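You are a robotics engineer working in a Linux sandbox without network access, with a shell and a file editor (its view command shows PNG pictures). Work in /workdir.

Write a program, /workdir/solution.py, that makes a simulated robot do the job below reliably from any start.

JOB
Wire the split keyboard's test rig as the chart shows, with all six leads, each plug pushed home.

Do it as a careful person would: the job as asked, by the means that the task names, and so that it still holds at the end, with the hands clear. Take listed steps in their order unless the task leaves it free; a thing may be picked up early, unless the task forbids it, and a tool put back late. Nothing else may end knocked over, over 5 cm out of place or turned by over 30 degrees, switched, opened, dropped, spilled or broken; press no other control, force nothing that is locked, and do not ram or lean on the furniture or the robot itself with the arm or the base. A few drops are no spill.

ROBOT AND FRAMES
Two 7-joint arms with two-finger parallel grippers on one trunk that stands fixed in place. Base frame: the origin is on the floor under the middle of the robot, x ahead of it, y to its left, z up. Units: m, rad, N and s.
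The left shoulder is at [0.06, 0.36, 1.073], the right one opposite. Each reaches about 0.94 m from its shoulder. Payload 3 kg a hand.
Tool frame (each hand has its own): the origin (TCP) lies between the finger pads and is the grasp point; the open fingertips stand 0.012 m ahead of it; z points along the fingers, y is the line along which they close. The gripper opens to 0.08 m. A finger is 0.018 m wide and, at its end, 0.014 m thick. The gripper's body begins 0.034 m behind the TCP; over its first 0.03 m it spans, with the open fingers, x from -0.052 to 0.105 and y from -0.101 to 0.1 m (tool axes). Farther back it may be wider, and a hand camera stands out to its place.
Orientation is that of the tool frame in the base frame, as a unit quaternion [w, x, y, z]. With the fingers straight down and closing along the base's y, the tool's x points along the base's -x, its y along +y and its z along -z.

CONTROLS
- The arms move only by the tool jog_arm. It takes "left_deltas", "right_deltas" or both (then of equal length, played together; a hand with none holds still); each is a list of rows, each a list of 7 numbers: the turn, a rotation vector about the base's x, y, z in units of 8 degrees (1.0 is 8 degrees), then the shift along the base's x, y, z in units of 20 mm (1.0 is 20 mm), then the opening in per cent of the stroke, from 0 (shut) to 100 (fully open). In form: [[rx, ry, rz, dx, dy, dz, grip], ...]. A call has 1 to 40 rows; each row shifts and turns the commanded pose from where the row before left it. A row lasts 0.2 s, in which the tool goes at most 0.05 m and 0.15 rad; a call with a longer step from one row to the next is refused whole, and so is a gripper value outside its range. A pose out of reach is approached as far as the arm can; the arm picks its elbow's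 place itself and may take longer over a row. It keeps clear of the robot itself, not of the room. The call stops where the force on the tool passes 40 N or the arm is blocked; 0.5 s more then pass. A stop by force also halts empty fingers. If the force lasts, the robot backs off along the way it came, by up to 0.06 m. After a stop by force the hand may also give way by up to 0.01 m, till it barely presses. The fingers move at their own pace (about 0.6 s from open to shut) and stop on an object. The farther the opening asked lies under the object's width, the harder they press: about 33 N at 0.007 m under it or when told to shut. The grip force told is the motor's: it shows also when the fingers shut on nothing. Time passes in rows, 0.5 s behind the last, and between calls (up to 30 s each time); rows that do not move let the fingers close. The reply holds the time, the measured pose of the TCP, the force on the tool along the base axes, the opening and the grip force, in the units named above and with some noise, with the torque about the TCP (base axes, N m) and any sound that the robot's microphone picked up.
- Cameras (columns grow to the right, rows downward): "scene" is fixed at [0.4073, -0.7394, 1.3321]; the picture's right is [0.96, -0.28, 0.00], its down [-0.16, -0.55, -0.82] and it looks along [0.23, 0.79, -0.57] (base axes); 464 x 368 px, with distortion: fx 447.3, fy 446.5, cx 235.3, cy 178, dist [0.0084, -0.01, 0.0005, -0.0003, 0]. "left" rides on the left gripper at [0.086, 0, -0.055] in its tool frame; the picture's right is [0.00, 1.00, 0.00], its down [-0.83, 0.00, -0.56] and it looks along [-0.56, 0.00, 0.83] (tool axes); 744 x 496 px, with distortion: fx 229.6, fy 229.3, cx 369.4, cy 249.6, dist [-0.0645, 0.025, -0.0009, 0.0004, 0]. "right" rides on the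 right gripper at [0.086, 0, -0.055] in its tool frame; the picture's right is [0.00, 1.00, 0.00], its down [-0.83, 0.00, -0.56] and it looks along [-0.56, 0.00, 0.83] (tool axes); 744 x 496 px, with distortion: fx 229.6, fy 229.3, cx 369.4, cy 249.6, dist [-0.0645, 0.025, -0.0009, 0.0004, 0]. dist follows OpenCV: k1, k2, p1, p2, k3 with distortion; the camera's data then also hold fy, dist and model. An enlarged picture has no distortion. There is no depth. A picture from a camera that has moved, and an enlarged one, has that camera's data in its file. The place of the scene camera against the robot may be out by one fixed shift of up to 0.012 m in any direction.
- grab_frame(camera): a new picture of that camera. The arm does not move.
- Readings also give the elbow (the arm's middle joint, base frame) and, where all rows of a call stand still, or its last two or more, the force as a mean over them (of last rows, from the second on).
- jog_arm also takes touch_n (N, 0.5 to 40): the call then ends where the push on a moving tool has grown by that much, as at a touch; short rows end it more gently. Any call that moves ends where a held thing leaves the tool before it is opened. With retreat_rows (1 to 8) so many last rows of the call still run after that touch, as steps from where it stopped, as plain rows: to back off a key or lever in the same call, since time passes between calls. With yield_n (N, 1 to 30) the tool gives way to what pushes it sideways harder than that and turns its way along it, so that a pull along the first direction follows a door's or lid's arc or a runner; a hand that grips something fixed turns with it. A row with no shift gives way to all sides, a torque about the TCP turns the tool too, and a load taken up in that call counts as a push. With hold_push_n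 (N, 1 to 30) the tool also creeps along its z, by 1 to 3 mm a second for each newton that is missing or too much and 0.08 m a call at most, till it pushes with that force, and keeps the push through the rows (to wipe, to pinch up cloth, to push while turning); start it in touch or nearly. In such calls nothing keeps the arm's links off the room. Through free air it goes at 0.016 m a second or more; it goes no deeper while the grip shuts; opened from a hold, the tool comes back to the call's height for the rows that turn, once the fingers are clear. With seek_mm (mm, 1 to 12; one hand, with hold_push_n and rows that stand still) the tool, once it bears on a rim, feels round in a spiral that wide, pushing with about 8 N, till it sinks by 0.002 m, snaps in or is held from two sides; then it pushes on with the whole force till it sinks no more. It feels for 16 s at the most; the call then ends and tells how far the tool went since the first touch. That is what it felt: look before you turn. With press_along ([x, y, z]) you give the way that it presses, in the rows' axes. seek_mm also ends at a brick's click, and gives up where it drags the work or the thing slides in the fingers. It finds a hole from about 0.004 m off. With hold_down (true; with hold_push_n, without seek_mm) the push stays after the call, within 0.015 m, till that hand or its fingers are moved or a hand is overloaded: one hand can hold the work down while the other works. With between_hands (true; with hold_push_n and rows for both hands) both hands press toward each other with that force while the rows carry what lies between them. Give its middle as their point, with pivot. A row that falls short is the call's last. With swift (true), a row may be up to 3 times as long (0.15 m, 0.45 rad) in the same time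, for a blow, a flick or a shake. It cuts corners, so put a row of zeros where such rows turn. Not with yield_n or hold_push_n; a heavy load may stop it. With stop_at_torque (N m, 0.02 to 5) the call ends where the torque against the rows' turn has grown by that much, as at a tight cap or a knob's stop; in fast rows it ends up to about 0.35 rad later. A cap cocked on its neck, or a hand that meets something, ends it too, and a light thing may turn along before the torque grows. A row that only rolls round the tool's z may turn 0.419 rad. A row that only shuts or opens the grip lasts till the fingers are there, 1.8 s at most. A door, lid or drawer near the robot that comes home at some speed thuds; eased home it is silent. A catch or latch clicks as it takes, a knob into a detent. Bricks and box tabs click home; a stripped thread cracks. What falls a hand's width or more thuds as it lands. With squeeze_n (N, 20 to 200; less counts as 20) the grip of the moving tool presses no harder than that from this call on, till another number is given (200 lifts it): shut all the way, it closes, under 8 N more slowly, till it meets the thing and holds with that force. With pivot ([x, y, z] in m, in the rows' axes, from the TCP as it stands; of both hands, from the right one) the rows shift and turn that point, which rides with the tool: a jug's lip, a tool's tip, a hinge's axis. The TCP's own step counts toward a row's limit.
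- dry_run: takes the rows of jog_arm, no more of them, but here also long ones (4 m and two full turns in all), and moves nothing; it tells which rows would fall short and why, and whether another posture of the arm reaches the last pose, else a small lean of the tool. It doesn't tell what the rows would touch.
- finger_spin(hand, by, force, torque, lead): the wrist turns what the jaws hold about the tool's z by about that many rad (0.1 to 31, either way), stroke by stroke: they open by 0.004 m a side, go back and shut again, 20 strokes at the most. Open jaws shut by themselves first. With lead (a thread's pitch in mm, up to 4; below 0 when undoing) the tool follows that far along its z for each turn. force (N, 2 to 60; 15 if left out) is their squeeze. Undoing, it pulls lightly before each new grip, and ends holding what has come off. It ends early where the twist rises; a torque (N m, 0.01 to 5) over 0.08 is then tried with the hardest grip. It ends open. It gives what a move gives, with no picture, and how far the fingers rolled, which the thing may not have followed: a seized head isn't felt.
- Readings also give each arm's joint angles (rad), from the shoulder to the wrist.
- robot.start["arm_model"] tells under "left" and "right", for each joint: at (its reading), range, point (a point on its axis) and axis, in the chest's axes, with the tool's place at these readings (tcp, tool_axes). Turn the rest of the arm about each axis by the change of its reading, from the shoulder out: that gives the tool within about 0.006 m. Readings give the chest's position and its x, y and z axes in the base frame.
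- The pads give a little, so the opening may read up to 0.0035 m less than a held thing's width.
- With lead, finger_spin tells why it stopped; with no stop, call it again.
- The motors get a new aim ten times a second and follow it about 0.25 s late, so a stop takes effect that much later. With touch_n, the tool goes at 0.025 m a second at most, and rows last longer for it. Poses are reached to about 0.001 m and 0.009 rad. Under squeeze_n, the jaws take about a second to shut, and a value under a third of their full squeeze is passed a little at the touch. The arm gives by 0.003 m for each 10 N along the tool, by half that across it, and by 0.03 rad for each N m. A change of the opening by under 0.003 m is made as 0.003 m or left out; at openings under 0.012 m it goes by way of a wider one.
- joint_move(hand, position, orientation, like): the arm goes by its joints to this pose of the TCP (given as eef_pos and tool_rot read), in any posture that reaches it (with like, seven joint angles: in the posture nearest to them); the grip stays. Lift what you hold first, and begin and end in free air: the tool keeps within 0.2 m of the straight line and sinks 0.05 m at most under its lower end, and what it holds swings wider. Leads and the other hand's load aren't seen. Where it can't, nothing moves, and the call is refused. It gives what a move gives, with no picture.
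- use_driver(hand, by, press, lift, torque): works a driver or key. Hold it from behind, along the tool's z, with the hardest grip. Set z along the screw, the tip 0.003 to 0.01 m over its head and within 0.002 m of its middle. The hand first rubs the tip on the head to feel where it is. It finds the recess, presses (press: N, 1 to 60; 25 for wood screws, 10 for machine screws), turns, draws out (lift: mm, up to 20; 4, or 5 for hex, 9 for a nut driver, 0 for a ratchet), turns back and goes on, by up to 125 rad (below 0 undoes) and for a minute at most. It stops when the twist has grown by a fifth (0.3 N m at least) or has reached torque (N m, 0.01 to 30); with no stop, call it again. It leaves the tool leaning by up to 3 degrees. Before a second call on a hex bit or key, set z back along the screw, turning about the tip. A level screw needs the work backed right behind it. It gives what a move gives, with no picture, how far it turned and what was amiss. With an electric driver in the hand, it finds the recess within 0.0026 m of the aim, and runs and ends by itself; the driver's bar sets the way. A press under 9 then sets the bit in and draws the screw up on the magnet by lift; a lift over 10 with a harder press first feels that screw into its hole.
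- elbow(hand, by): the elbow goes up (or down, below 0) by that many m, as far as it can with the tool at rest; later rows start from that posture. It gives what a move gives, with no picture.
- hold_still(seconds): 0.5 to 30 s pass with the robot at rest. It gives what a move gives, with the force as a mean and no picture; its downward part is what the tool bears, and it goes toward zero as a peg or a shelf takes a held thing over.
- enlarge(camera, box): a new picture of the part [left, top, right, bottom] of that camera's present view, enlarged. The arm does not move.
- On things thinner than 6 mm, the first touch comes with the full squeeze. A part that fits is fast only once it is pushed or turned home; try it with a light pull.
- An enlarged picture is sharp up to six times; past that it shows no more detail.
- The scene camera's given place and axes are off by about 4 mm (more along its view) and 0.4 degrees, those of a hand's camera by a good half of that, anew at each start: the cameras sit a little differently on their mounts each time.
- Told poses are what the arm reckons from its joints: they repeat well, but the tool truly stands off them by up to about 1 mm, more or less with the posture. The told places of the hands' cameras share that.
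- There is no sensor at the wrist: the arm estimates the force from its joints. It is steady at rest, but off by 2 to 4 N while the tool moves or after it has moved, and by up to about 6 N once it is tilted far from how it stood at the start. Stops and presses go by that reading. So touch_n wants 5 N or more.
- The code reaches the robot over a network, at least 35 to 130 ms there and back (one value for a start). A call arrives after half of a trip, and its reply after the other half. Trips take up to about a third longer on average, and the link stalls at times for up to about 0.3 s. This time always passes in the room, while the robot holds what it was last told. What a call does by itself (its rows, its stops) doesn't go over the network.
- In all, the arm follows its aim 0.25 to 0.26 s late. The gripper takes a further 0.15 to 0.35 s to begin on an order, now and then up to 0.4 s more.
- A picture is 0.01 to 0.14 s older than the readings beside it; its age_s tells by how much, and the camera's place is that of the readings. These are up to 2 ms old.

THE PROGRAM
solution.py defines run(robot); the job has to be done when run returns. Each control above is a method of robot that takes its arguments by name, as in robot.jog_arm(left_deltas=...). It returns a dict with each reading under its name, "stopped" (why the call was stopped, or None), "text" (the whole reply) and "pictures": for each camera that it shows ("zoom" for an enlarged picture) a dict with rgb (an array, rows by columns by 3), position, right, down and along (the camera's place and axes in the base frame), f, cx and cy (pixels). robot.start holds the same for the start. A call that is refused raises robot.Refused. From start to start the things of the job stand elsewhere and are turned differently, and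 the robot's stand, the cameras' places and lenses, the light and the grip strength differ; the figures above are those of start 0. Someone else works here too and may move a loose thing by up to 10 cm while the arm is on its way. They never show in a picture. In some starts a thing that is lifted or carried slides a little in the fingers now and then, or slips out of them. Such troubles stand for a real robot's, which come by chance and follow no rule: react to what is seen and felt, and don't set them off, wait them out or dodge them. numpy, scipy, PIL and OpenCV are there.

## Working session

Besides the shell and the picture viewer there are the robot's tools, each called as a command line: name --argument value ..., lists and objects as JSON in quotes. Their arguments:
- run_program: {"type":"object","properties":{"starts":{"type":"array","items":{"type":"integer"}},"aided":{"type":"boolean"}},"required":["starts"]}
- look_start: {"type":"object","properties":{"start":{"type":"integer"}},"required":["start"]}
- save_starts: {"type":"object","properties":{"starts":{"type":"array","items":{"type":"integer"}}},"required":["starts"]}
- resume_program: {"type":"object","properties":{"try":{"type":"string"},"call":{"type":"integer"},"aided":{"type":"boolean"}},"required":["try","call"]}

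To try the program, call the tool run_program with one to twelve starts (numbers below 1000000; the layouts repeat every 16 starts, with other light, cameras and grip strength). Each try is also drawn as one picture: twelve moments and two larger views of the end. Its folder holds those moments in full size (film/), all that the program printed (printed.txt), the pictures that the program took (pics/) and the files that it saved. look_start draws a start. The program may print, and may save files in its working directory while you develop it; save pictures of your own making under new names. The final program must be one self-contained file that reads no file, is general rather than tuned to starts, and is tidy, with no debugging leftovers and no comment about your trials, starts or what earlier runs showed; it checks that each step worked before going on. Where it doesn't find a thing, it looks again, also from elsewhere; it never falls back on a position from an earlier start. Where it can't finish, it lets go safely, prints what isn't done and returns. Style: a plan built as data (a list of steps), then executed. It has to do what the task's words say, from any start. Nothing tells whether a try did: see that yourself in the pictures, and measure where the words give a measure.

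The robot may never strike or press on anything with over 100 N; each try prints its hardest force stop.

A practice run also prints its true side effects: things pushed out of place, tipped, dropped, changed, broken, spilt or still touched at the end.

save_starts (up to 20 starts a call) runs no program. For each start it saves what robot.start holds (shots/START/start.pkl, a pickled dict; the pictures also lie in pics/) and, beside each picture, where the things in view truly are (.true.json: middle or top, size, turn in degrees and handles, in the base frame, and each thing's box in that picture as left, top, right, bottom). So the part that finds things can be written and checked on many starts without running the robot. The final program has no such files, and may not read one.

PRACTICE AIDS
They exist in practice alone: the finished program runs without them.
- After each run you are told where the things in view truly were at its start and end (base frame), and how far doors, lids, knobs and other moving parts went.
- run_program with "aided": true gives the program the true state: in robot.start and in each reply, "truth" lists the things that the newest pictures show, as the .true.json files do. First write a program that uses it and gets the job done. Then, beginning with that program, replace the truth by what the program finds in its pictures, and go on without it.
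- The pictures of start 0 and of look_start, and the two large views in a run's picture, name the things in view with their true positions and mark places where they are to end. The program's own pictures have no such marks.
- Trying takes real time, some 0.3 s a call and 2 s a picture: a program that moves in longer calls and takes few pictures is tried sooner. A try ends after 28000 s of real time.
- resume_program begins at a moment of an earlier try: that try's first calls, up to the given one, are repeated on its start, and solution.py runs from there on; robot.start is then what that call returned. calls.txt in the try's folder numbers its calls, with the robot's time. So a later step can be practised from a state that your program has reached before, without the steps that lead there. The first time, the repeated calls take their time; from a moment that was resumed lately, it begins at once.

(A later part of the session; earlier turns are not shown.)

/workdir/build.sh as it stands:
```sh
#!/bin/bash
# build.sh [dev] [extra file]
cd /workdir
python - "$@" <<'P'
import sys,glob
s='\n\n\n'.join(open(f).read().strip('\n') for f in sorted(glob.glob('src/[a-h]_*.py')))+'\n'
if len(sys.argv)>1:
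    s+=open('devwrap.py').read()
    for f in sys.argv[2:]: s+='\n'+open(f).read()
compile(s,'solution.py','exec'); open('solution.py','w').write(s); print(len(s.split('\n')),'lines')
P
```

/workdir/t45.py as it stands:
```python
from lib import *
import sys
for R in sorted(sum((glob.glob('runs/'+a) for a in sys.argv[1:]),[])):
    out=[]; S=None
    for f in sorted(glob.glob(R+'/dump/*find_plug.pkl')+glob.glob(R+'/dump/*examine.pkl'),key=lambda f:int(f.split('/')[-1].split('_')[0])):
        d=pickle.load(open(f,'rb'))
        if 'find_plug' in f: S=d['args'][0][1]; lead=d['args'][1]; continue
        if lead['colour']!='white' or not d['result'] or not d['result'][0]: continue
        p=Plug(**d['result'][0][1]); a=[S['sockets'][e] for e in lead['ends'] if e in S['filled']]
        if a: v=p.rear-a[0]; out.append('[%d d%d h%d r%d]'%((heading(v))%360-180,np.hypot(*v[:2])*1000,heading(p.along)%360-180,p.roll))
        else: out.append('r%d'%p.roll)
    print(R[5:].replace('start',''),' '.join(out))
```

```bash
cd /workdir && cat lg.sh; ./lg.sh 038_start82 0 900 | grep ">\|!!" | cut -c1-200
```

```text
#!/bin/bash
# short log
grep -v "^[0-9]* \(grab\|enlarge\)\|recover\|elbow_room\|loose_plugs\|> [0-9]* \(plug_in\|let_go\|bring_round\|insert\|hang_and\)" /workdir/runs/$1/log.txt | sed -e 's/ q \[[^]]*\]//' -e 's/ cpu [0-9.]*//' -e 's/  */ /g' -e 's/STOP stopped in row . (.* hand)/STOP/' -e 's/; the commanded pose now lies on the row.s line, as far along as the tool got//' -e 's/; the commanded pose is now the measured one//' -e 's/the force on the tool changed by as much as was asked/touch/' -e 's/it sank and bears again, or is held from two sides/sank/' -e 's/the [a-z]* tool went since the first touch/went/' | awk -v a=$2 -v b=$3 '{n=($1=="=="||$1==">")?$2:$1; if(n+0>0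)m=n+0; if(m>=a&&m<=b)print}' | cut -c1-${4:-200}
 > 4 find_plug [. white left USB] -> [<white [ 0.5304 -0.0184 0.7444] az-170 p0.0 r0 q0.95> .]
 > 10 examine [right <white [ 0.5304 -0.0184 0.7444] az-170 p0.0 r0 q0.95>] -> [<white [ 0.5381 -0.0184 0.7484] az-165 p1.2 r88 q0.83> .]
 > 14 close_on [right held([-0.2651 -0. 7.3654] ang -88.6 q0.00) <white [ 0.5381 -0.0184 0.7484] az-165 p1.2 r88 q0.83> [ 0.5381 -0.0184 0.7559] M [[0.3 0.6 0. 1.9 0. 0.9 1.2] [ 0.3 0.6 0. 1.9 0. 0.9 
 > 14 grip_for_shifting [right held([-0.2651 -0. 7.3654] ang -88.6 q0.00) <white [ 0.5381 -0.0184 0.7484] az-165 p1.2 r88 q0.83> .] -> True
 > 14 resting_place [right held([-0.2651 -0. 7.3654] ang -88.6 q0.00) white <white [ 0.5381 -0.0184 0.7484] az-165 p1.2 r88 q0.83>] -> [[0.6154 0.0358 0.7399] [ 0.6015 -0.1444 0.7799]]
 > 14 free_spot [. right held([-0.2651 -0. 7.3654] ang -88.6 q0.00) white [0.6154 0.0358 0.7399] 0.0360 0.1200 <white [ 0.5381 -0.0184 0.7484] az-165 p1.2 r88 q0.83>] -> [ 0.6199 -0.0102 0.7419]
 > 21 lay_down [right white . <white [ 0.5381 -0.0184 0.7484] az-165 p1.2 r88 q0.83>] -> None
 > 25 find_plug [. white left USB] -> [<white [ 0.6044 -0.0089 0.7444] az80 p0.0 r0 q0.99> .]
 > 31 examine [right <white [ 0.6044 -0.0089 0.7444] az80 p0.0 r0 q0.99>] -> [<white [ 0.6043 -0.012 0.7456] az82 p-0.4 r10 q0.59> .]
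 > 35 close_on [right held([-4.8244 0. 10.4799] ang 75.3 q0.00) <white [ 0.6043 -0.012 0.7456] az82 p-0.4 r10 q0.59> [ 0.6033 -0.0187 0.7546] M [[ 0.3 0.6 0. 1.9 0. 0.9 -2.8]] 0.0340 [0.0132 0.0158]] 
 > 35 grip_for_plugging [right held([-4.8244 0. 10.4799] ang 75.3 q0.00) white left USB <white [ 0.6043 -0.012 0.7456] az82 p-0.4 r10 q0.59> 0.0275] -> True
 > 41 sight_held [right held([-5.2497 -0.2111 11.867 ] ang 75.2 q0.93)] -> None
 > 42 sight_box [right held([-5.2497 -0.2111 11.867 ] ang 75.2 q0.93) left USB] -> True
 > 42 take_aim [right held([-5.2497 -0.2111 11.867 ] ang 75.2 q0.93) white left USB] -> [[0.7801 0.1299 0.81 ] M]
 > 44 feel_for_hole [right held([-5.2497 -0.2111 11.867 ] ang 75.2 q0.93) [0.7801 0.1299 0.81 ] 3] -> True
 > 50 push [right held([-5.2497 -0.2111 11.867 ] ang 75.2 q0.93) [0.7801 0.1299 0.81 ] 19 0.7990] -> True
 > 50 seat [right held([-5.2497 -0.2111 11.867 ] ang 75.2 q0.93) left USB [0.7801 0.1299 0.81 ]] -> True
```

```bash
cd /workdir && mkdir -p old/src_039 && cp src/* old/src_039/ && ./build.sh dev
```

```text
1587 lines
```

run_program --starts '[92,93,94,95,96,97,98,99,100,103,104,107]'

```text
start 92: the program ran to its end; ended at 964 s after 587 calls; force stops 0; side effects: none; picture: runs/039_start92/film.png
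truly, at the start (base frame, m): yellow scan lead middle [0.473, 0.079, 0.742]; yellow plug middle [0.575, 0.117, 0.745], turned -81.0 degrees; yellow plug middle [0.582, 0.076, 0.745], turned -81.0 degrees; red power lead middle [0.574, 0.035, 0.743]; red plug middle [0.681, 0.053, 0.746], turned -99.0 degrees; red plug middle [0.674, 0.012, 0.746], turned -99.0 degrees; blue link lead middle [0.541, -0.046, 0.743]; blue plug middle [0.649, -0.029, 0.745], turned -93.0 degrees; blue plug middle [0.647, -0.071, 0.745], turned -93.0 degrees; white usb lead middle [0.551, -0.206, 0.742]; white plug middle [0.642, -0.151, 0.744], turned -71.0 degrees; white plug middle [0.656, -0.191, 0.744], turned -71.0 degrees; red power lead middle [0.468, -0.177, 0.742]; red plug middle [0.573, -0.158, 0.746], turned -91.0 degrees; red plug middle [0.572, -0.2, 0.746], turned -90.0 degrees; yellow scan lead middle [0.508, -0.306, 0.743]
truly, at the end (base frame, m): yellow scan lead middle [0.749, 0.011, 0.815]; yellow plug middle [0.741, -0.065, 0.791], turned 81.0 degrees; yellow plug middle [0.747, 0.081, 0.791], turned -17.0 degrees; red power lead middle [0.778, 0.011, 0.818]; red plug middle [0.783, -0.086, 0.793], turned 91.0 degrees; red plug middle [0.749, 0.121, 0.793], turned -102.0 degrees; blue link lead middle [0.746, -0.091, 0.818]; blue plug middle [0.741, -0.21, 0.791], turned -106.0 degrees; blue plug middle [0.741, -0.001, 0.791], turned 91.0 degrees; white usb lead middle [0.755, -0.069, 0.802]; white plug middle [0.741, -0.11, 0.794], turned 91.0 degrees; white plug middle [0.744, 0.039, 0.794], turned -95.0 degrees; red power lead middle [0.782, -0.239, 0.817]; red plug middle [0.741, -0.327, 0.793], turned 153.0 degrees; red plug middle [0.783, -0.134, 0.793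], turned 91.0 degrees; yellow scan lead middle [0.766, -0.233, 0.819]
All six leads are plugged in.

start 93: the program ran to its end; ended at 923 s after 530 calls; force stops 1, the hardest at 40 N; side effects: none; picture: runs/039_start93/film.png
truly, at the start (base frame, m): yellow scan lead middle [0.573, 0.159, 0.743]; yellow plug middle [0.67, 0.209, 0.745], turned -74.0 degrees; yellow plug middle [0.682, 0.168, 0.745], turned -74.0 degrees; red power lead middle [0.586, 0.052, 0.744]; red plug middle [0.673, 0.112, 0.746], turned -65.0 degrees; red plug middle [0.693, 0.072, 0.746], turned -69.0 degrees; blue link lead middle [0.609, 0.041, 0.744]; blue plug middle [0.716, 0.018, 0.745], turned -118.0 degrees; blue plug middle [0.696, -0.021, 0.745], turned -107.0 degrees; white usb lead middle [0.592, -0.116, 0.742]; white plug middle [0.697, -0.097, 0.744], turned -92.0 degrees; white plug middle [0.695, -0.139, 0.744], turned -92.0 degrees; red power lead middle [0.576, -0.171, 0.743]; red plug middle [0.682, -0.177, 0.746], turned -104.0 degrees; red plug middle [0.672, -0.217, 0.746], turned -104.0 degrees; yellow scan lead middle [0.577, -0.301, 0.743]
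truly, at the end (base frame, m): yellow scan lead middle [0.802, 0.066, 0.814]; yellow plug middle [0.791, -0.015, 0.791], turned 83.0 degrees; yellow plug middle [0.791, 0.122, 0.791], turned 14.0 degrees; red power lead middle [0.825, 0.059, 0.813]; red plug middle [0.833, -0.036, 0.793], turned 85.0 degrees; red plug middle [0.791, 0.162, 0.793], turned -80.0 degrees; blue link lead middle [0.786, -0.055, 0.81]; blue plug middle [0.791, -0.16, 0.791], turned -171.0 degrees; blue plug middle [0.791, 0.04, 0.791], turned -77.0 degrees; white usb lead middle [0.807, -0.024, 0.807]; white plug middle [0.791, -0.06, 0.794], turned 90.0 degrees; white plug middle [0.791, 0.08, 0.794], turned -91.0 degrees; red power lead middle [0.826, -0.184, 0.814]; red plug middle [0.791, -0.277, 0.793], turned -111.0 degrees; red plug middle [0.833, -0.084, 0.793], turned 85.0 degrees; yellow scan lead middle [0.812, -0.184, 0.818]
All six leads are plugged in.

start 94: the program ran to its end; ended at 902 s after 546 calls; force stops 1, the hardest at 40 N; side effects: none; picture: runs/039_start94/film.png
truly, at the start (base frame, m): yellow scan lead middle [0.62, 0.219, 0.743]; yellow plug middle [0.729, 0.242, 0.745], turned -98.0 degrees; yellow plug middle [0.723, 0.2, 0.745], turned -98.0 degrees; red power lead middle [0.602, 0.086, 0.743]; red plug middle [0.708, 0.098, 0.746], turned -95.0 degrees; red plug middle [0.704, 0.057, 0.746], turned -95.0 degrees; blue link lead middle [0.612, 0.008, 0.743]; blue plug middle [0.72, 0.021, 0.745], turned -94.0 degrees; blue plug middle [0.717, -0.021, 0.745], turned -94.0 degrees; white usb lead middle [0.616, -0.148, 0.742]; white plug middle [0.711, -0.1, 0.744], turned -74.0 degrees; white plug middle [0.722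, -0.14, 0.744], turned -74.0 degrees; red power lead middle [0.62, -0.241, 0.743]; red plug middle [0.718, -0.2, 0.746], turned -79.0 degrees; red plug middle [0.726, -0.241, 0.746], turned -79.0 degrees; yellow scan lead middle [0.545, -0.272, 0.744]
truly, at the end (base frame, m): yellow scan lead middle [0.801, 0.07, 0.81]; yellow plug middle [0.791, -0.015, 0.791], turned 87.0 degrees; yellow plug middle [0.789, 0.123, 0.791], turned 12.0 degrees; red power lead middle [0.823, 0.059, 0.819]; red plug middle [0.788, 0.163, 0.794], turned -71.0 degrees; blue link lead middle [0.79, -0.056, 0.809]; blue plug middle [0.791, -0.16, 0.791], turned -169.0 degrees; blue plug middle [0.79, 0.041, 0.791], turned 101.0 degrees; white usb lead middle [0.786, 0.004, 0.798]; white plug middle [0.791, -0.06, 0.794], turned 90.0 degrees; white plug middle [0.789, 0.08, 0.794], turned -90.0 degrees; red power lead middle [0.828, -0.189, 0.821]; red plug middle [0.792, -0.277, 0.794], turned -156.0 degrees; red plug middle [0.833, -0.084, 0.793], turned 94.0 degrees; yellow scan lead middle [0.816, -0.18, 0.819]; yellow plug middle [0.791, -0.232, 0.791], turned -147.0 degrees
All six leads are plugged in.

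start 95: the program ran to its end; ended at 804 s after 474 calls; force stops 0; side effects: none; picture: runs/039_start95/film.png
truly, at the start (base frame, m): yellow scan lead middle [0.452, 0.216, 0.743]; yellow plug middle [0.561, 0.205, 0.745], turned -107.0 degrees; yellow plug middle [0.548, 0.165, 0.745], turned -107.0 degrees; red power lead middle [0.408, -0.048, 0.742]; red plug middle [0.51, -0.016, 0.746], turned -83.0 degrees; red plug middle [0.514, -0.057, 0.746], turned -84.0 degrees; blue link lead middle [0.497, -0.063, 0.743]; blue plug middle [0.58, 0.008, 0.745], turned -60.0 degrees; blue plug middle [0.601, -0.028, 0.745], turned -67.0 degrees; white usb lead middle [0.513, -0.124, 0.746]; white plug middle [0.613, -0.084, 0.744], turned -74.0 degrees; white plug middle [0.618, -0.124, 0.744], turned -84.0 degrees; red power lead middle [0.495, -0.238, 0.743]; red plug middle [0.597, -0.21, 0.746], turned -86.0 degrees; red plug middle [0.6, -0.252, 0.746], turned -86.0 degrees; yellow scan lead middle [0.389, -0.182, 0.739]
truly, at the end (base frame, m): yellow scan lead middle [0.671, 0.027, 0.804]; yellow plug middle [0.691, -0.015, 0.791], turned 81.0 degrees; yellow plug middle [0.691, 0.122, 0.791], turned -83.0 degrees; red power lead middle [0.757, 0.071, 0.829]; red plug middle [0.691, 0.162, 0.793], turned -53.0 degrees; red plug middle [0.733, -0.036, 0.794], turned 83.0 degrees; blue link lead middle [0.705, -0.063, 0.813]; blue plug middle [0.691, -0.16, 0.791], turned -169.0 degrees; blue plug middle [0.691, 0.04, 0.791], turned 97.0 degrees; white usb lead middle [0.703, 0.009, 0.815]; white plug middle [0.691, -0.06, 0.794], turned 91.0 degrees; white plug middle [0.691, 0.08, 0.794], turned -91.0 degrees; red power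 lead middle [0.727, -0.19, 0.823]; red plug middle [0.692, -0.278, 0.794], turned -153.0 degrees; red plug middle [0.733, -0.084, 0.794], turned 95.0 degrees; yellow scan lead middle [0.696, -0.182, 0.811]
All six leads are plugged in.

start 96: the program ran to its end; ended at 897 s after 518 calls; force stops 0; side effects: none; picture: runs/039_start96/film.png
truly, at the start (base frame, m): yellow scan lead middle [0.548, 0.215, 0.743]; yellow plug middle [0.659, 0.203, 0.745], turned -116.0 degrees; yellow plug middle [0.64, 0.165, 0.745], turned -116.0 degrees; red power lead middle [0.57, 0.063, 0.744]; red plug middle [0.675, 0.088, 0.746], turned -87.0 degrees; red plug middle [0.674, 0.047, 0.746], turned -89.0 degrees; blue link lead middle [0.543, 0.015, 0.743]; blue plug middle [0.652, 0.008, 0.745], turned -105.0 degrees; blue plug middle [0.641, -0.033, 0.745], turned -105.0 degrees; white usb lead middle [0.527, -0.102, 0.742]; white plug middle [0.633, -0.096, 0.744], turned -98.0 degrees; white plug middle [0.627, -0.138, 0.744], turned -98.0 degrees; red power lead middle [0.561, -0.196, 0.743]; red plug middle [0.665, -0.174, 0.746], turned -89.0 degrees; red plug middle [0.666, -0.216, 0.746], turned -89.0 degrees; yellow scan lead middle [0.476, -0.297, 0.742]
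truly, at the end (base frame, m): yellow scan lead middle [0.767, 0.081, 0.822]; yellow plug middle [0.741, -0.015, 0.791], turned 84.0 degrees; yellow plug middle [0.753, 0.13, 0.791], turned 80.0 degrees; red power lead middle [0.789, 0.081, 0.814]; red plug middle [0.783, -0.036, 0.793], turned 82.0 degrees; red plug middle [0.754, 0.169, 0.793], turned 33.0 degrees; blue link lead middle [0.75, -0.051, 0.817]; blue plug middle [0.741, -0.16, 0.791], turned 175.0 degrees; blue plug middle [0.751, 0.048, 0.791], turned 86.0 degrees; white usb lead middle [0.754, -0.018, 0.806]; white plug middle [0.741, -0.06, 0.794], turned 89.0 degrees; white plug middle [0.752, 0.087, 0.794], turned -92.0 degrees; red power lead middle [0.779, -0.189, 0.821]; red plug middle [0.741, -0.277, 0.793], turned -158.0 degrees; red plug middle [0.783, -0.084, 0.794], turned 86.0 degrees; yellow scan lead middle [0.766, -0.182, 0.82]
All six leads are plugged in.

start 97: the program ran to its end; ended at 945 s after 522 calls; force stops 0; side effects: none; picture: runs/039_start97/film.png
truly, at the start (base frame, m): yellow scan lead middle [0.616, 0.353, 0.743]; yellow plug middle [0.718, 0.391, 0.745], turned -81.0 degrees; yellow plug middle [0.724, 0.349, 0.745], turned -81.0 degrees; red power lead middle [0.62, 0.246, 0.744]; red plug middle [0.725, 0.272, 0.746], turned -83.0 degrees; red plug middle [0.725, 0.233, 0.746], turned -93.0 degrees; blue link lead middle [0.614, 0.191, 0.744]; blue plug middle [0.717, 0.157, 0.745], turned -116.0 degrees; blue plug middle [0.697, 0.122, 0.745], turned -124.0 degrees; white usb lead middle [0.567, 0.025, 0.742]; white plug middle [0.663, 0.071, 0.744], turned -75.0 degrees; white plug middle [0.674, 0.031, 0.744], turned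 -75.0 degrees; red power lead middle [0.571, -0.04, 0.743]; red plug middle [0.677, -0.025, 0.746], turned -94.0 degrees; red plug middle [0.674, -0.067, 0.746], turned -94.0 degrees; yellow scan lead middle [0.618, -0.124, 0.743]
truly, at the end (base frame, m): yellow scan lead middle [0.773, 0.204, 0.798]; yellow plug middle [0.791, 0.135, 0.791], turned 97.0 degrees; yellow plug middle [0.791, 0.272, 0.791], turned -76.0 degrees; red power lead middle [0.828, 0.234, 0.815]; red plug middle [0.833, 0.114, 0.793], turned 109.0 degrees; red plug middle [0.79, 0.312, 0.793], turned 74.0 degrees; blue link lead middle [0.784, 0.086, 0.805]; blue plug middle [0.788, -0.018, 0.791], turned -119.0 degrees; blue plug middle [0.791, 0.19, 0.791], turned 81.0 degrees; white usb lead middle [0.781, 0.151, 0.798]; white plug middle [0.791, 0.089, 0.794], turned 90.0 degrees; white plug middle [0.791, 0.229, 0.794], turned -91.0 degrees; red power lead middle [0.86, -0.038, 0.812]; red plug middle [0.792, -0.135, 0.794], turned -168.0 degrees; red plug middle [0.833, 0.066, 0.793], turned 85.0 degrees; yellow scan lead middle [0.803, -0.028, 0.815]
plug the white lead into left USB: the plug slipped out of the fingers
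All six leads are plugged in.

start 98: the program ran to its end; ended at 850 s after 495 calls; force stops 1, the hardest at 40 N; side effects: none; picture: runs/039_start98/film.png
truly, at the start (base frame, m): yellow scan lead middle [0.58, 0.218, 0.743]; yellow plug middle [0.686, 0.242, 0.745], turned -88.0 degrees; yellow plug middle [0.687, 0.2, 0.745], turned -88.0 degrees; red power lead middle [0.599, 0.111, 0.743]; red plug middle [0.703, 0.138, 0.746], turned -87.0 degrees; red plug middle [0.705, 0.096, 0.746], turned -87.0 degrees; blue link lead middle [0.597, 0.046, 0.743]; blue plug middle [0.704, 0.065, 0.745], turned -91.0 degrees; blue plug middle [0.703, 0.023, 0.745], turned -91.0 degrees; white usb lead middle [0.613, -0.085, 0.745]; white plug middle [0.705, -0.034, 0.744], turned -72.0 degrees; white plug middle [0.718, -0.074, 0.744], turned -72.0 degrees; red power lead middle [0.519, -0.074, 0.742]; red plug middle [0.625, -0.062, 0.746], turned -95.0 degrees; red plug middle [0.621, -0.103, 0.746], turned -95.0 degrees; yellow scan lead middle [0.557, -0.216, 0.743]
truly, at the end (base frame, m): yellow scan lead middle [0.805, 0.112, 0.813]; yellow plug middle [0.791, 0.035, 0.791], turned 84.0 degrees; yellow plug middle [0.791, 0.172, 0.791], turned 17.0 degrees; red power lead middle [0.831, 0.111, 0.818]; red plug middle [0.833, 0.014, 0.793], turned 79.0 degrees; red plug middle [0.791, 0.212, 0.793], turned -76.0 degrees; blue link lead middle [0.791, 0.003, 0.813]; blue plug middle [0.791, -0.11, 0.791], turned -125.0 degrees; blue plug middle [0.791, 0.09, 0.791], turned 98.0 degrees; white usb lead middle [0.788, 0.037, 0.799]; white plug middle [0.791, -0.01, 0.794], turned 90.0 degrees; white plug middle [0.791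, 0.13, 0.794], turned -92.0 degrees; red power lead middle [0.856, -0.138, 0.825]; red plug middle [0.834, -0.034, 0.794], turned 103.0 degrees; red plug middle [0.791, -0.227, 0.793], turned -115.0 degrees; yellow scan lead middle [0.819, -0.132, 0.819]
All six leads are plugged in.

start 99: the program ran to its end; ended at 760 s after 445 calls; force stops 0; side effects: none; picture: runs/039_start99/film.png
truly, at the start (base frame, m): yellow scan lead middle [0.626, 0.18, 0.743]; yellow plug middle [0.737, 0.18, 0.745], turned -109.0 degrees; yellow plug middle [0.723, 0.141, 0.745], turned -109.0 degrees; red power lead middle [0.56, -0.008, 0.744]; red plug middle [0.656, 0.043, 0.746], turned -73.0 degrees; red plug middle [0.664, 0.003, 0.746], turned -78.0 degrees; blue link lead middle [0.584, -0.053, 0.743]; blue plug middle [0.691, -0.042, 0.745], turned -86.0 degrees; blue plug middle [0.689, -0.081, 0.745], turned -95.0 degrees; white usb lead middle [0.614, -0.13, 0.742]; white plug middle [0.721, -0.128, 0.744], turned -100.0 degrees; white plug middle [0.713, -0.169, 0.744], turned -100.0 degrees; red power lead middle [0.605, -0.275, 0.743]; red plug middle [0.691, -0.212, 0.746], turned -65.0 degrees; red plug middle [0.708, -0.25, 0.746], turned -65.0 degrees; yellow scan lead middle [0.594, -0.347, 0.743]
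truly, at the end (base frame, m): yellow scan lead middle [0.777, 0.002, 0.799]; yellow plug middle [0.791, -0.065, 0.791], turned 85.0 degrees; yellow plug middle [0.791, 0.072, 0.791], turned -57.0 degrees; red power lead middle [0.821, 0.007, 0.81]; red plug middle [0.833, -0.086, 0.793], turned 100.0 degrees; red plug middle [0.791, 0.112, 0.793], turned -54.0 degrees; blue link lead middle [0.801, -0.105, 0.81]; blue plug middle [0.8, -0.212, 0.791], turned -178.0 degrees; blue plug middle [0.791, -0.01, 0.791], turned 86.0 degrees; white usb lead middle [0.803, -0.056, 0.806]; white plug middle [0.791, -0.11, 0.794], turned 90.0 degrees; white plug middle [0.791, 0.03, 0.794], turned -91.0 degrees; red power lead middle [0.859, -0.235, 0.813]; red plug middle [0.792, -0.328, 0.793], turned -175.0 degrees; red plug middle [0.833, -0.134, 0.793], turned 100.0 degrees; yellow scan lead middle [0.821, -0.23, 0.819]
All six leads are plugged in.

start 100: the program ran to its end; ended at 817 s after 447 calls; force stops 0; side effects: none; picture: runs/039_start100/film.png
truly, at the start (base frame, m): yellow scan lead middle [0.531, 0.312, 0.743]; yellow plug middle [0.638, 0.289, 0.745], turned -113.0 degrees; yellow plug middle [0.621, 0.251, 0.745], turned -113.0 degrees; red power lead middle [0.509, 0.141, 0.743]; red plug middle [0.6, 0.198, 0.746], turned -70.0 degrees; red plug middle [0.614, 0.158, 0.746], turned -70.0 degrees; blue link lead middle [0.52, 0.063, 0.743]; blue plug middle [0.627, 0.104, 0.745], turned -72.0 degrees; blue plug middle [0.62, 0.068, 0.745], turned -73.0 degrees; white usb lead middle [0.511, 0.011, 0.743]; white plug middle [0.605, 0.018, 0.744], turned -105.0 degrees; white plug middle [0.621, -0.019, 0.744],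 turned -99.0 degrees; red power lead middle [0.529, -0.116, 0.743]; red plug middle [0.624, -0.067, 0.746], turned -74.0 degrees; red plug middle [0.635, -0.107, 0.746], turned -74.0 degrees; yellow scan lead middle [0.556, -0.177, 0.743]
truly, at the end (base frame, m): yellow scan lead middle [0.73, 0.153, 0.81]; yellow plug middle [0.741, 0.085, 0.791], turned 92.0 degrees; yellow plug middle [0.741, 0.23, 0.791], turned -90.0 degrees; red power lead middle [0.808, 0.17, 0.813]; red plug middle [0.783, 0.064, 0.793], turned 94.0 degrees; red plug middle [0.744, 0.27, 0.793], turned -17.0 degrees; blue link lead middle [0.737, 0.051, 0.814]; blue plug middle [0.735, 0.148, 0.791], turned -93.0 degrees; blue plug middle [0.741, -0.06, 0.791], turned 80.0 degrees; white usb lead middle [0.74, 0.096, 0.799]; white plug middle [0.741, 0.04, 0.794], turned 88.0 degrees; white plug middle [0.738, 0.188, 0.794], turned 87.0 degrees; red power lead middle [0.776, -0.083, 0.822]; red plug middle [0.741, -0.177, 0.794], turned -129.0 degrees; red plug middle [0.783, 0.016, 0.794], turned 100.0 degrees; yellow scan lead middle [0.749, -0.072, 0.812]
All six leads are plugged in.

start 103: the program ran to its end; ended at 822 s after 456 calls; force stops 1, the hardest at 40 N; side effects: none; picture: runs/039_start103/film.png
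truly, at the start (base frame, m): yellow scan lead middle [0.643, 0.176, 0.743]; yellow plug middle [0.745, 0.214, 0.745], turned -81.0 degrees; yellow plug middle [0.752, 0.172, 0.745], turned -81.0 degrees; red power lead middle [0.546, 0.005, 0.743]; red plug middle [0.642, 0.048, 0.746], turned -72.0 degrees; red plug middle [0.653, 0.011, 0.746], turned -84.0 degrees; blue link lead middle [0.569, -0.054, 0.743]; blue plug middle [0.677, -0.035, 0.745], turned -88.0 degrees; blue plug middle [0.675, -0.076, 0.745], turned -92.0 degrees; white usb lead middle [0.537, -0.126, 0.742]; white plug middle [0.644, -0.118, 0.744], turned -98.0 degrees; white plug middle [0.638, -0.16, 0.744], turned -98.0 degrees; red power lead middle [0.52, -0.21, 0.743]; red plug middle [0.625, -0.195, 0.746], turned -93.0 degrees; red plug middle [0.623, -0.236, 0.746], turned -93.0 degrees; yellow scan lead middle [0.474, -0.317, 0.742]
truly, at the end (base frame, m): yellow scan lead middle [0.72, -0.019, 0.797]; yellow plug middle [0.741, -0.065, 0.791], turned -37.0 degrees; yellow plug middle [0.741, 0.072, 0.791], turned -68.0 degrees; red power lead middle [0.777, 0.023, 0.818]; red plug middle [0.783, -0.086, 0.793], turned 104.0 degrees; red plug middle [0.741, 0.112, 0.793], turned -28.0 degrees; blue link lead middle [0.743, -0.1, 0.82]; blue plug middle [0.735, -0.219, 0.791], turned -157.0 degrees; blue plug middle [0.741, -0.01, 0.791], turned 83.0 degrees; white usb lead middle [0.755, -0.065, 0.813]; white plug middle [0.741, -0.11, 0.794], turned 92.0 degrees; white plug middle [0.741, 0.03, 0.794], turned -90.0 degrees; red power lead middle [0.804, -0.239, 0.812]; red plug middle [0.736, -0.336, 0.793], turned -168.0 degrees; red plug middle [0.783, -0.134, 0.793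], turned 81.0 degrees; yellow scan lead middle [0.764, -0.24, 0.824]
All six leads are plugged in.

start 104: the program ran to its end; ended at 949 s after 537 calls; force stops 0; side effects: none; picture: runs/039_start104/film.png
truly, at the start (base frame, m): yellow scan lead middle [0.56, 0.118, 0.744]; yellow plug middle [0.642, 0.189, 0.745], turned -62.0 degrees; yellow plug middle [0.664, 0.153, 0.745], turned -61.0 degrees; red power lead middle [0.548, 0.071, 0.744]; red plug middle [0.657, 0.079, 0.746], turned -90.0 degrees; red plug middle [0.646, 0.042, 0.746], turned -96.0 degrees; blue link lead middle [0.553, -0.01, 0.743]; blue plug middle [0.661, 0.001, 0.745], turned -96.0 degrees; blue plug middle [0.657, -0.041, 0.745], turned -95.0 degrees; white usb lead middle [0.546, -0.09, 0.742]; white plug middle [0.653, -0.092, 0.744], turned -102.0 degrees; white plug middle [0.644, -0.133, 0.744], turned -102.0 degrees; red power lead middle [0.552, -0.244, 0.743]; red plug middle [0.648, -0.198, 0.746], turned -76.0 degrees; red plug middle [0.658, -0.239, 0.746], turned -76.0 degrees; yellow scan lead middle [0.566, -0.364, 0.742]
truly, at the end (base frame, m): yellow scan lead middle [0.737, 0.059, 0.803]; yellow plug middle [0.741, -0.015, 0.791], turned 87.0 degrees; yellow plug middle [0.741, 0.122, 0.791], turned 32.0 degrees; red power lead middle [0.807, 0.068, 0.812]; red plug middle [0.783, -0.036, 0.793], turned 80.0 degrees; red plug middle [0.742, 0.162, 0.794], turned 17.0 degrees; blue link lead middle [0.745, -0.053, 0.813]; blue plug middle [0.744, -0.167, 0.791], turned -173.0 degrees; blue plug middle [0.741, 0.04, 0.791], turned 94.0 degrees; white usb lead middle [0.743, -0.017, 0.803]; white plug middle [0.741, -0.06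, 0.794], turned 90.0 degrees; white plug middle [0.741, 0.079, 0.794], turned -91.0 degrees; red power lead middle [0.81, -0.187, 0.812]; red plug middle [0.747, -0.284, 0.793], turned -165.0 degrees; red plug middle [0.783, -0.084, 0.793], turned 92.0 degrees; yellow scan lead middle [0.803, -0.17, 0.825]
All six leads are plugged in.

start 107: the program ran to its end; ended at 889 s after 511 calls; force stops 1, the hardest at 40 N; side effects: none; picture: runs/039_start107/film.png
truly, at the start (base frame, m): yellow scan lead middle [0.513, 0.236, 0.743]; yellow plug middle [0.624, 0.224, 0.745], turned -124.0 degrees; yellow plug middle [0.6, 0.189, 0.745], turned -124.0 degrees; red power lead middle [0.464, 0.059, 0.743]; red plug middle [0.568, 0.086, 0.746], turned -87.0 degrees; red plug middle [0.57, 0.044, 0.746], turned -87.0 degrees; blue link lead middle [0.475, -0.003, 0.743]; blue plug middle [0.583, 0.01, 0.745], turned -94.0 degrees; blue plug middle [0.58, -0.031, 0.745], turned -94.0 degrees; white usb lead middle [0.521, -0.102, 0.742]; white plug middle [0.623, -0.073, 0.744], turned -86.0 degrees; white plug middle [0.626, -0.115, 0.744], turned -86.0 degrees; red power lead middle [0.49, -0.245, 0.743]; red plug middle [0.586, -0.198, 0.746], turned -75.0 degrees; red plug middle [0.596, -0.238, 0.746], turned -75.0 degrees; yellow scan lead middle [0.511, -0.351, 0.743]
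truly, at the end (base frame, m): yellow scan lead middle [0.697, 0.079, 0.804]; yellow plug middle [0.691, -0.015, 0.791], turned 89.0 degrees; yellow plug middle [0.696, 0.126, 0.791], turned -12.0 degrees; red power lead middle [0.73, 0.072, 0.822]; red plug middle [0.733, -0.036, 0.793], turned 101.0 degrees; red plug middle [0.695, 0.166, 0.794], turned -35.0 degrees; blue link lead middle [0.7, -0.056, 0.811]; blue plug middle [0.691, -0.16, 0.791], turned -164.0 degrees; blue plug middle [0.696, 0.044, 0.791], turned 90.0 degrees; white usb lead middle [0.709, -0.021, 0.817]; white plug middle [0.691, -0.06, 0.794], turned 91.0 degrees; white plug middle [0.696, 0.082, 0.795], turned -91.0 degrees; red power lead middle [0.731, -0.187, 0.818]; red plug middle [0.691, -0.277, 0.793], turned -155.0 degrees; red plug middle [0.733, -0.084, 0.793], turned 96.0 degrees; yellow scan lead middle [0.738, -0.161, 0.83]
plug the blue lead into left LINK: the plug slipped out of the fingers
All six leads are plugged in.
```

```bash
cd /workdir && ./ss.sh '039_*' 2>&1 | cut -c1-900; ls runs/039_start92; python t45.py '039*' | cut -c1-250
```

```text
# 039_start100
38 red t POWER L: nogl p3 | p2 | p4 | p2 | p5 | p4 | p3 | p2 | p4 | p2 | p3 | p3
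# 039_start103
p3 | p3 | p3 | p2 | p3 | p4 | 225 yellow t SCAN L: F40@240 sh- sh ref p5 | p4 | p3 | p2 | p3 | p3
# 039_start104
p3 | 68 red l POWER: sh p3 | p3 | p2 | p3 | 213 white l USB: sh p3 | 263 yellow t SCAN L: p8-FAIL regrip p3 | 311 yellow l SCAN: sh sh p4 | 381 yellow t SCAN R: g- sh p4 | p2 | p6 | p4
# 039_start107
38 red t POWER L: nogl p3 | p4 | p3 | p2 | p3 | 201 white l USB: p10-FAIL regrip p1 | p5 | p2 | 309 yellow t SCAN R: g- sh p4 | 365 yellow r SCAN: ref p2 | 395 blue l LINK: F40@409 !!the plug slipped out of the fingers RECOVER410 | 412 blue l LINK: p9-FAIL regrip p10-FAIL regrip p4 | p2
# 039_start92
p3 | p3 | 95 red t POWER R: sh p6 | 151 red r POWER: sh p2 | p2 | p3 | p8 | 301 yellow l SCAN: ref p4 | p5 | p4 | 400 blue l LINK: p11-FAIL regrip p5-FAIL regrip POP@463 p10-FAIL regrip p12-FAIL regrip p6 | 537 blue r LINK: INSPECT537 p2
# 039_start93
34 red t POWER L: F40@48 p4 | 69 red l POWER: sh p4 | 118 red t POWER R: ref p4 | p3 | p4 | p5 | p5 | p6 | p3 | p2 | 383 blue l LINK: p10-FAIL regrip p15-FAIL regrip p14-FAIL regrip p6 | p3
# 039_start94
34 red t POWER L: F40@47 p3 | p4 | p11 | p3 | p3 | 203 white l USB: sh p13-FAIL regrip p4 | p3 | p6 | 339 yellow t SCAN R: p12-FAIL regrip p3 | p3 | 420 blue l LINK: p12-FAIL regrip p13-FAIL regrip p4 | p3
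# 039_start95
38 red t POWER L: sh p4 | p3 | 120 red t POWER R: nogl p3 | 154 red r POWER: ref p4 | p3 | 220 white l USB: p9-FAIL regrip p3 | p10 | p7 | p4 | 376 yellow r SCAN: ref p6 | p3 | p2
# 039_start96
p3 | 68 red l POWER: sh p3 | p3 | p2 | p3 | p4 | 243 yellow t SCAN L: p10-FAIL regrip p10-FAIL regrip p10-FAIL regrip p10-FAIL regrip p5 | p5 | p4 | p2 | p4 | p3
# 039_start97
36 red t POWER L: thud@60 p0 | 69 red l POWER: sh p4 | p3 | p3 | p3 | 229 white l USB: sh g- sh !!the plug slipped out of the fingers RECOVER273 | p5 | p4 | p3 | p3 | p3 | p6 | p8
# 039_start98
p4 | 73 red l POWER: ref p2 | 102 red t POWER R: F40@117 sh p4 | 164 red r POWER: sh p2 | p4 | p3 | p3 | p5 | p5 | p4 | 409 blue l LINK: p11-FAIL regrip p9 | p3
# 039_start99
p4 | p4 | p3 | p3 | p4 | p3 | p6 | p5 | p3 | 326 yellow r SCAN: p11-FAIL regrip p3 | p3 | p3
calls.txt
dump
film
film.png
log.txt
pics
printed.txt
solution.py
039_100 r1 [45 d144 h33 r2]
039_103 r2 [-3 d179 h3 r-3]
039_104 r-1 [-1 d181 h7 r-2] [1 d192 h1 r2]
039_107 r-3 [9 d164 h20 r3]
039_92 r3 [0 d156 h7 r3]
039_93 r-3 [11 d149 h20 r1]
039_94 r3 [8 d215 h18 r-88] [-4 d216 h30 r-16]
039_95 r3 [-20 d210 h-3 r-2]
039_96 r-2 [6 d188 h15 r3]
039_97 r-2 [8 d212 h20 r-88] [-4 d214 h32 r-20] [-4 d224 h27 r-7]
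039_98 r-1 [2 d200 h15 r2]
039_99 r4 [0 d206 h25 r-4]
```

View /workdir/runs/039_start92/film.png

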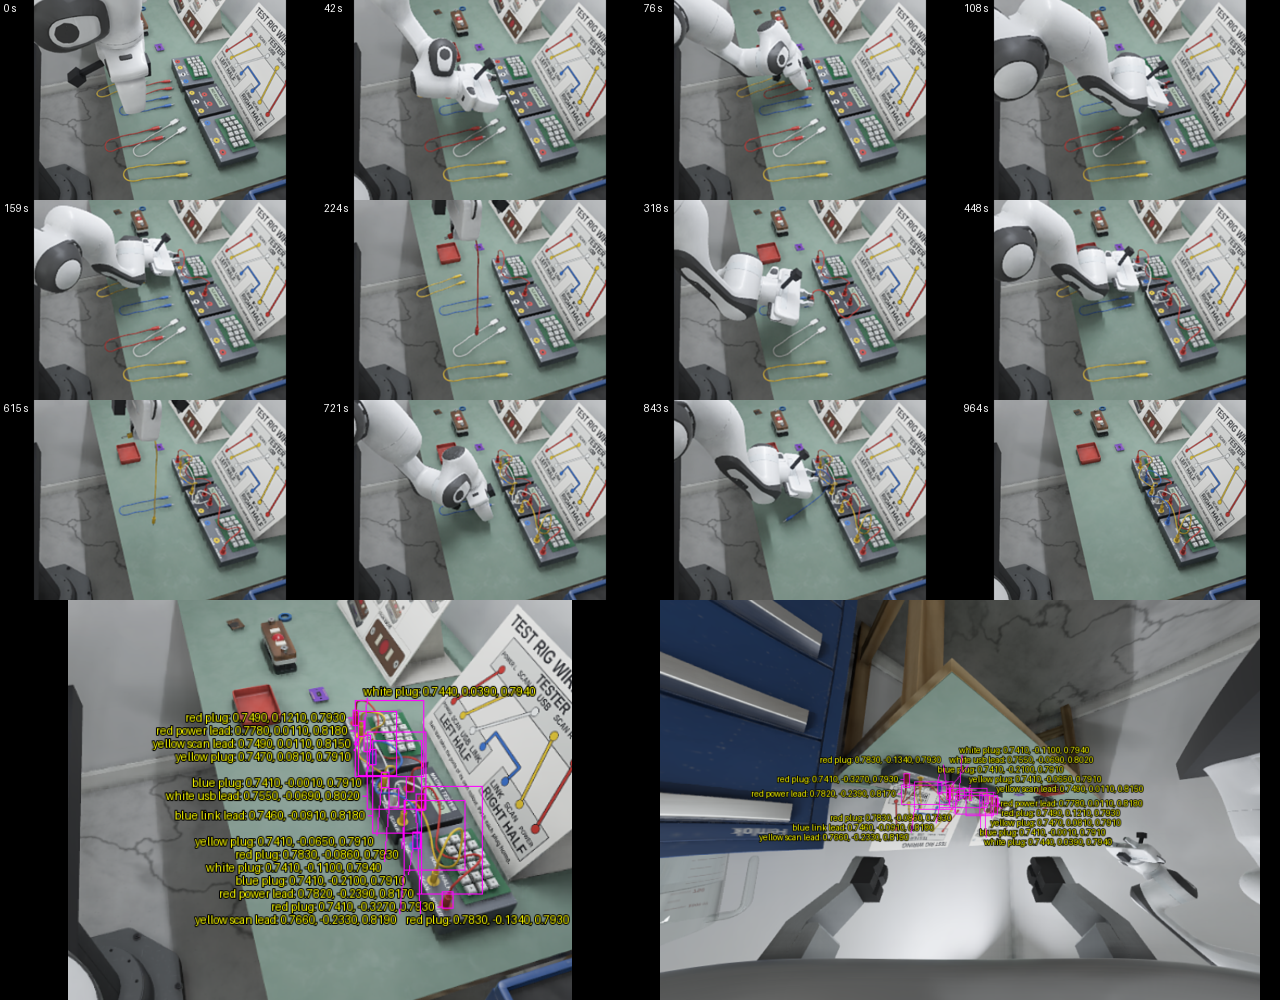

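```bash
cd /workdir && cat sn2.py; echo ----; head -c 1500 runs/039_start92/calls.txt; echo; tail -5 runs/039_start92/calls.txt | cut -c1-300; ls runs/039_start92/pics | tail -8; ls runs/039_start92/film; du -sh runs; df -h . | tail -1
```

```text
import glob,re,sys,numpy as np
rows=[]
for f in sorted(sum((glob.glob('runs/%s/log.txt'%a) for a in sys.argv[1:]),[])):
    L=open(f).read().split('\n'); col='?'; J=[]
    for i,l in enumerate(L):
        if l.startswith('==') and 'plug_in' in l: col=re.search(r'\[\. (\w+)',l)[1]
        j=re.match(r'(\d+) t\d+ jog_a (\w) (\d+) (\[.*?\]) z .* gap (\S+) F (\[.*?\])',l)
        if j: J.append((int(j[1]),eval(j[4])[2]*1000,eval(j[6])[2],'snap' in l,col,'first touch' in l,'T7' in l,float(j[5])))
    for k,j in enumerate(J):
        if j[3] and k+1<len(J):
            rows.append((round(J[k-1][1]-j[1],1),round(J[k-1][1]-J[k+1][1],1),j[4],'F',J[k-1][2],j[2],J[k+1][2],'seek' if j[5] else 'T7' if j[6] else '','neck' if j[7]<0.008 else '',f.split('/')[1],j[0]))
rows.sort(key=lambda r:r[1]-r[0])
print(len(rows),np.percentile([r[0] for r in rows],[1,5,25,50,75,95]))
for r in rows[:14]: print(*r)
print([r for r in rows if r[7]])
----
1 4.0 s joint_move
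2 5.5 s jog_arm
3 6.5 s hold_still
4 6.6 s grab_frame
5 7.8 s jog_arm
6 8.8 s hold_still
7 8.8 s grab_frame
8 13.3 s joint_move
9 17.6 s joint_move
10 18.7 s hold_still
11 18.7 s grab_frame
12 20.6 s jog_arm
13 21.7 s hold_still
14 21.8 s grab_frame
15 27.5 s joint_move
16 31.0 s joint_move
17 32.1 s hold_still
18 32.1 s grab_frame
19 35.5 s jog_arm
20 36.6 s hold_still
21 36.6 s grab_frame
22 40.5 s joint_move
23 41.5 s hold_still
24 41.5 s grab_frame
25 46.3 s joint_move
26 49.0 s jog_arm
27 50.1 s hold_still
28 50.1 s grab_frame
29 53.5 s jog_arm
30 54.5 s hold_still
31 54.6 s grab_frame
32 58.9 s joint_move
33 60.0 s hold_still
34 60.0 s grab_frame
35 65.3 s joint_move
36 66.3 s hold_still
37 66.4 s grab_frame
38 67.9 s jog_arm
39 68.9 s hold_still
40 69.0 s enlarge
41 70.7 s jog_arm
42 71.7 s hold_still
43 71.8 s enlarge
44 74.4 s jog_arm
45 76.3 s jog_arm
46 78.8 s jog_arm
47 80.0 s jog_arm
48 81.2 s jog_arm
49 85.0 s jog_arm
50 86.0 s hold_still
51 86.1 s grab_frame
52 91.8 s joint_move
53 94.7 s joint_move
54 100.9 s jog_arm
55 103.6 s jog_arm
56 104.7 s hold_still
57 104.7 s enlarge
58 105.4 s enlarge
59 108.0 s jog_arm
60 115.1 s jog_arm
61 116.8 s jog_arm
62 117.9 s jog_arm
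63 118.7 s jog_arm
64 119.4 s jog_arm
65 120.4 s jog_arm
66 121.5 s jog_arm
67 124.3 s jog_arm
68 126.6 s jog_arm
69 127.6 s hold_still
70 127.7 s grab_frame
71 129.1 s jog_arm
72 130.2 s hold_still
73 130.2 s enlarge
74 131.2 s jog_arm
75 132.2 s hold_still
76 132.3 s enlarge
582 953.2 s jog_arm
583 954.4 s jog_arm
584 956.9 s jog_arm
585 962.3 s joint_move
586 963.9 s jog_arm
617_zoom.json
617_zoom.png
620_zoom.json
620_zoom.png
630_zoom.json
630_zoom.png
631_zoom.json
631_zoom.png
00_0s.png
01_42s.png
02_76s.png
03_108s.png
04_159s.png
05_224s.png
06_318s.png
07_448s.png
08_615s.png
09_721s.png
10_843s.png
11_964s.png
13G	runs
/dev/vda        252G   15G   68G  18% /
```

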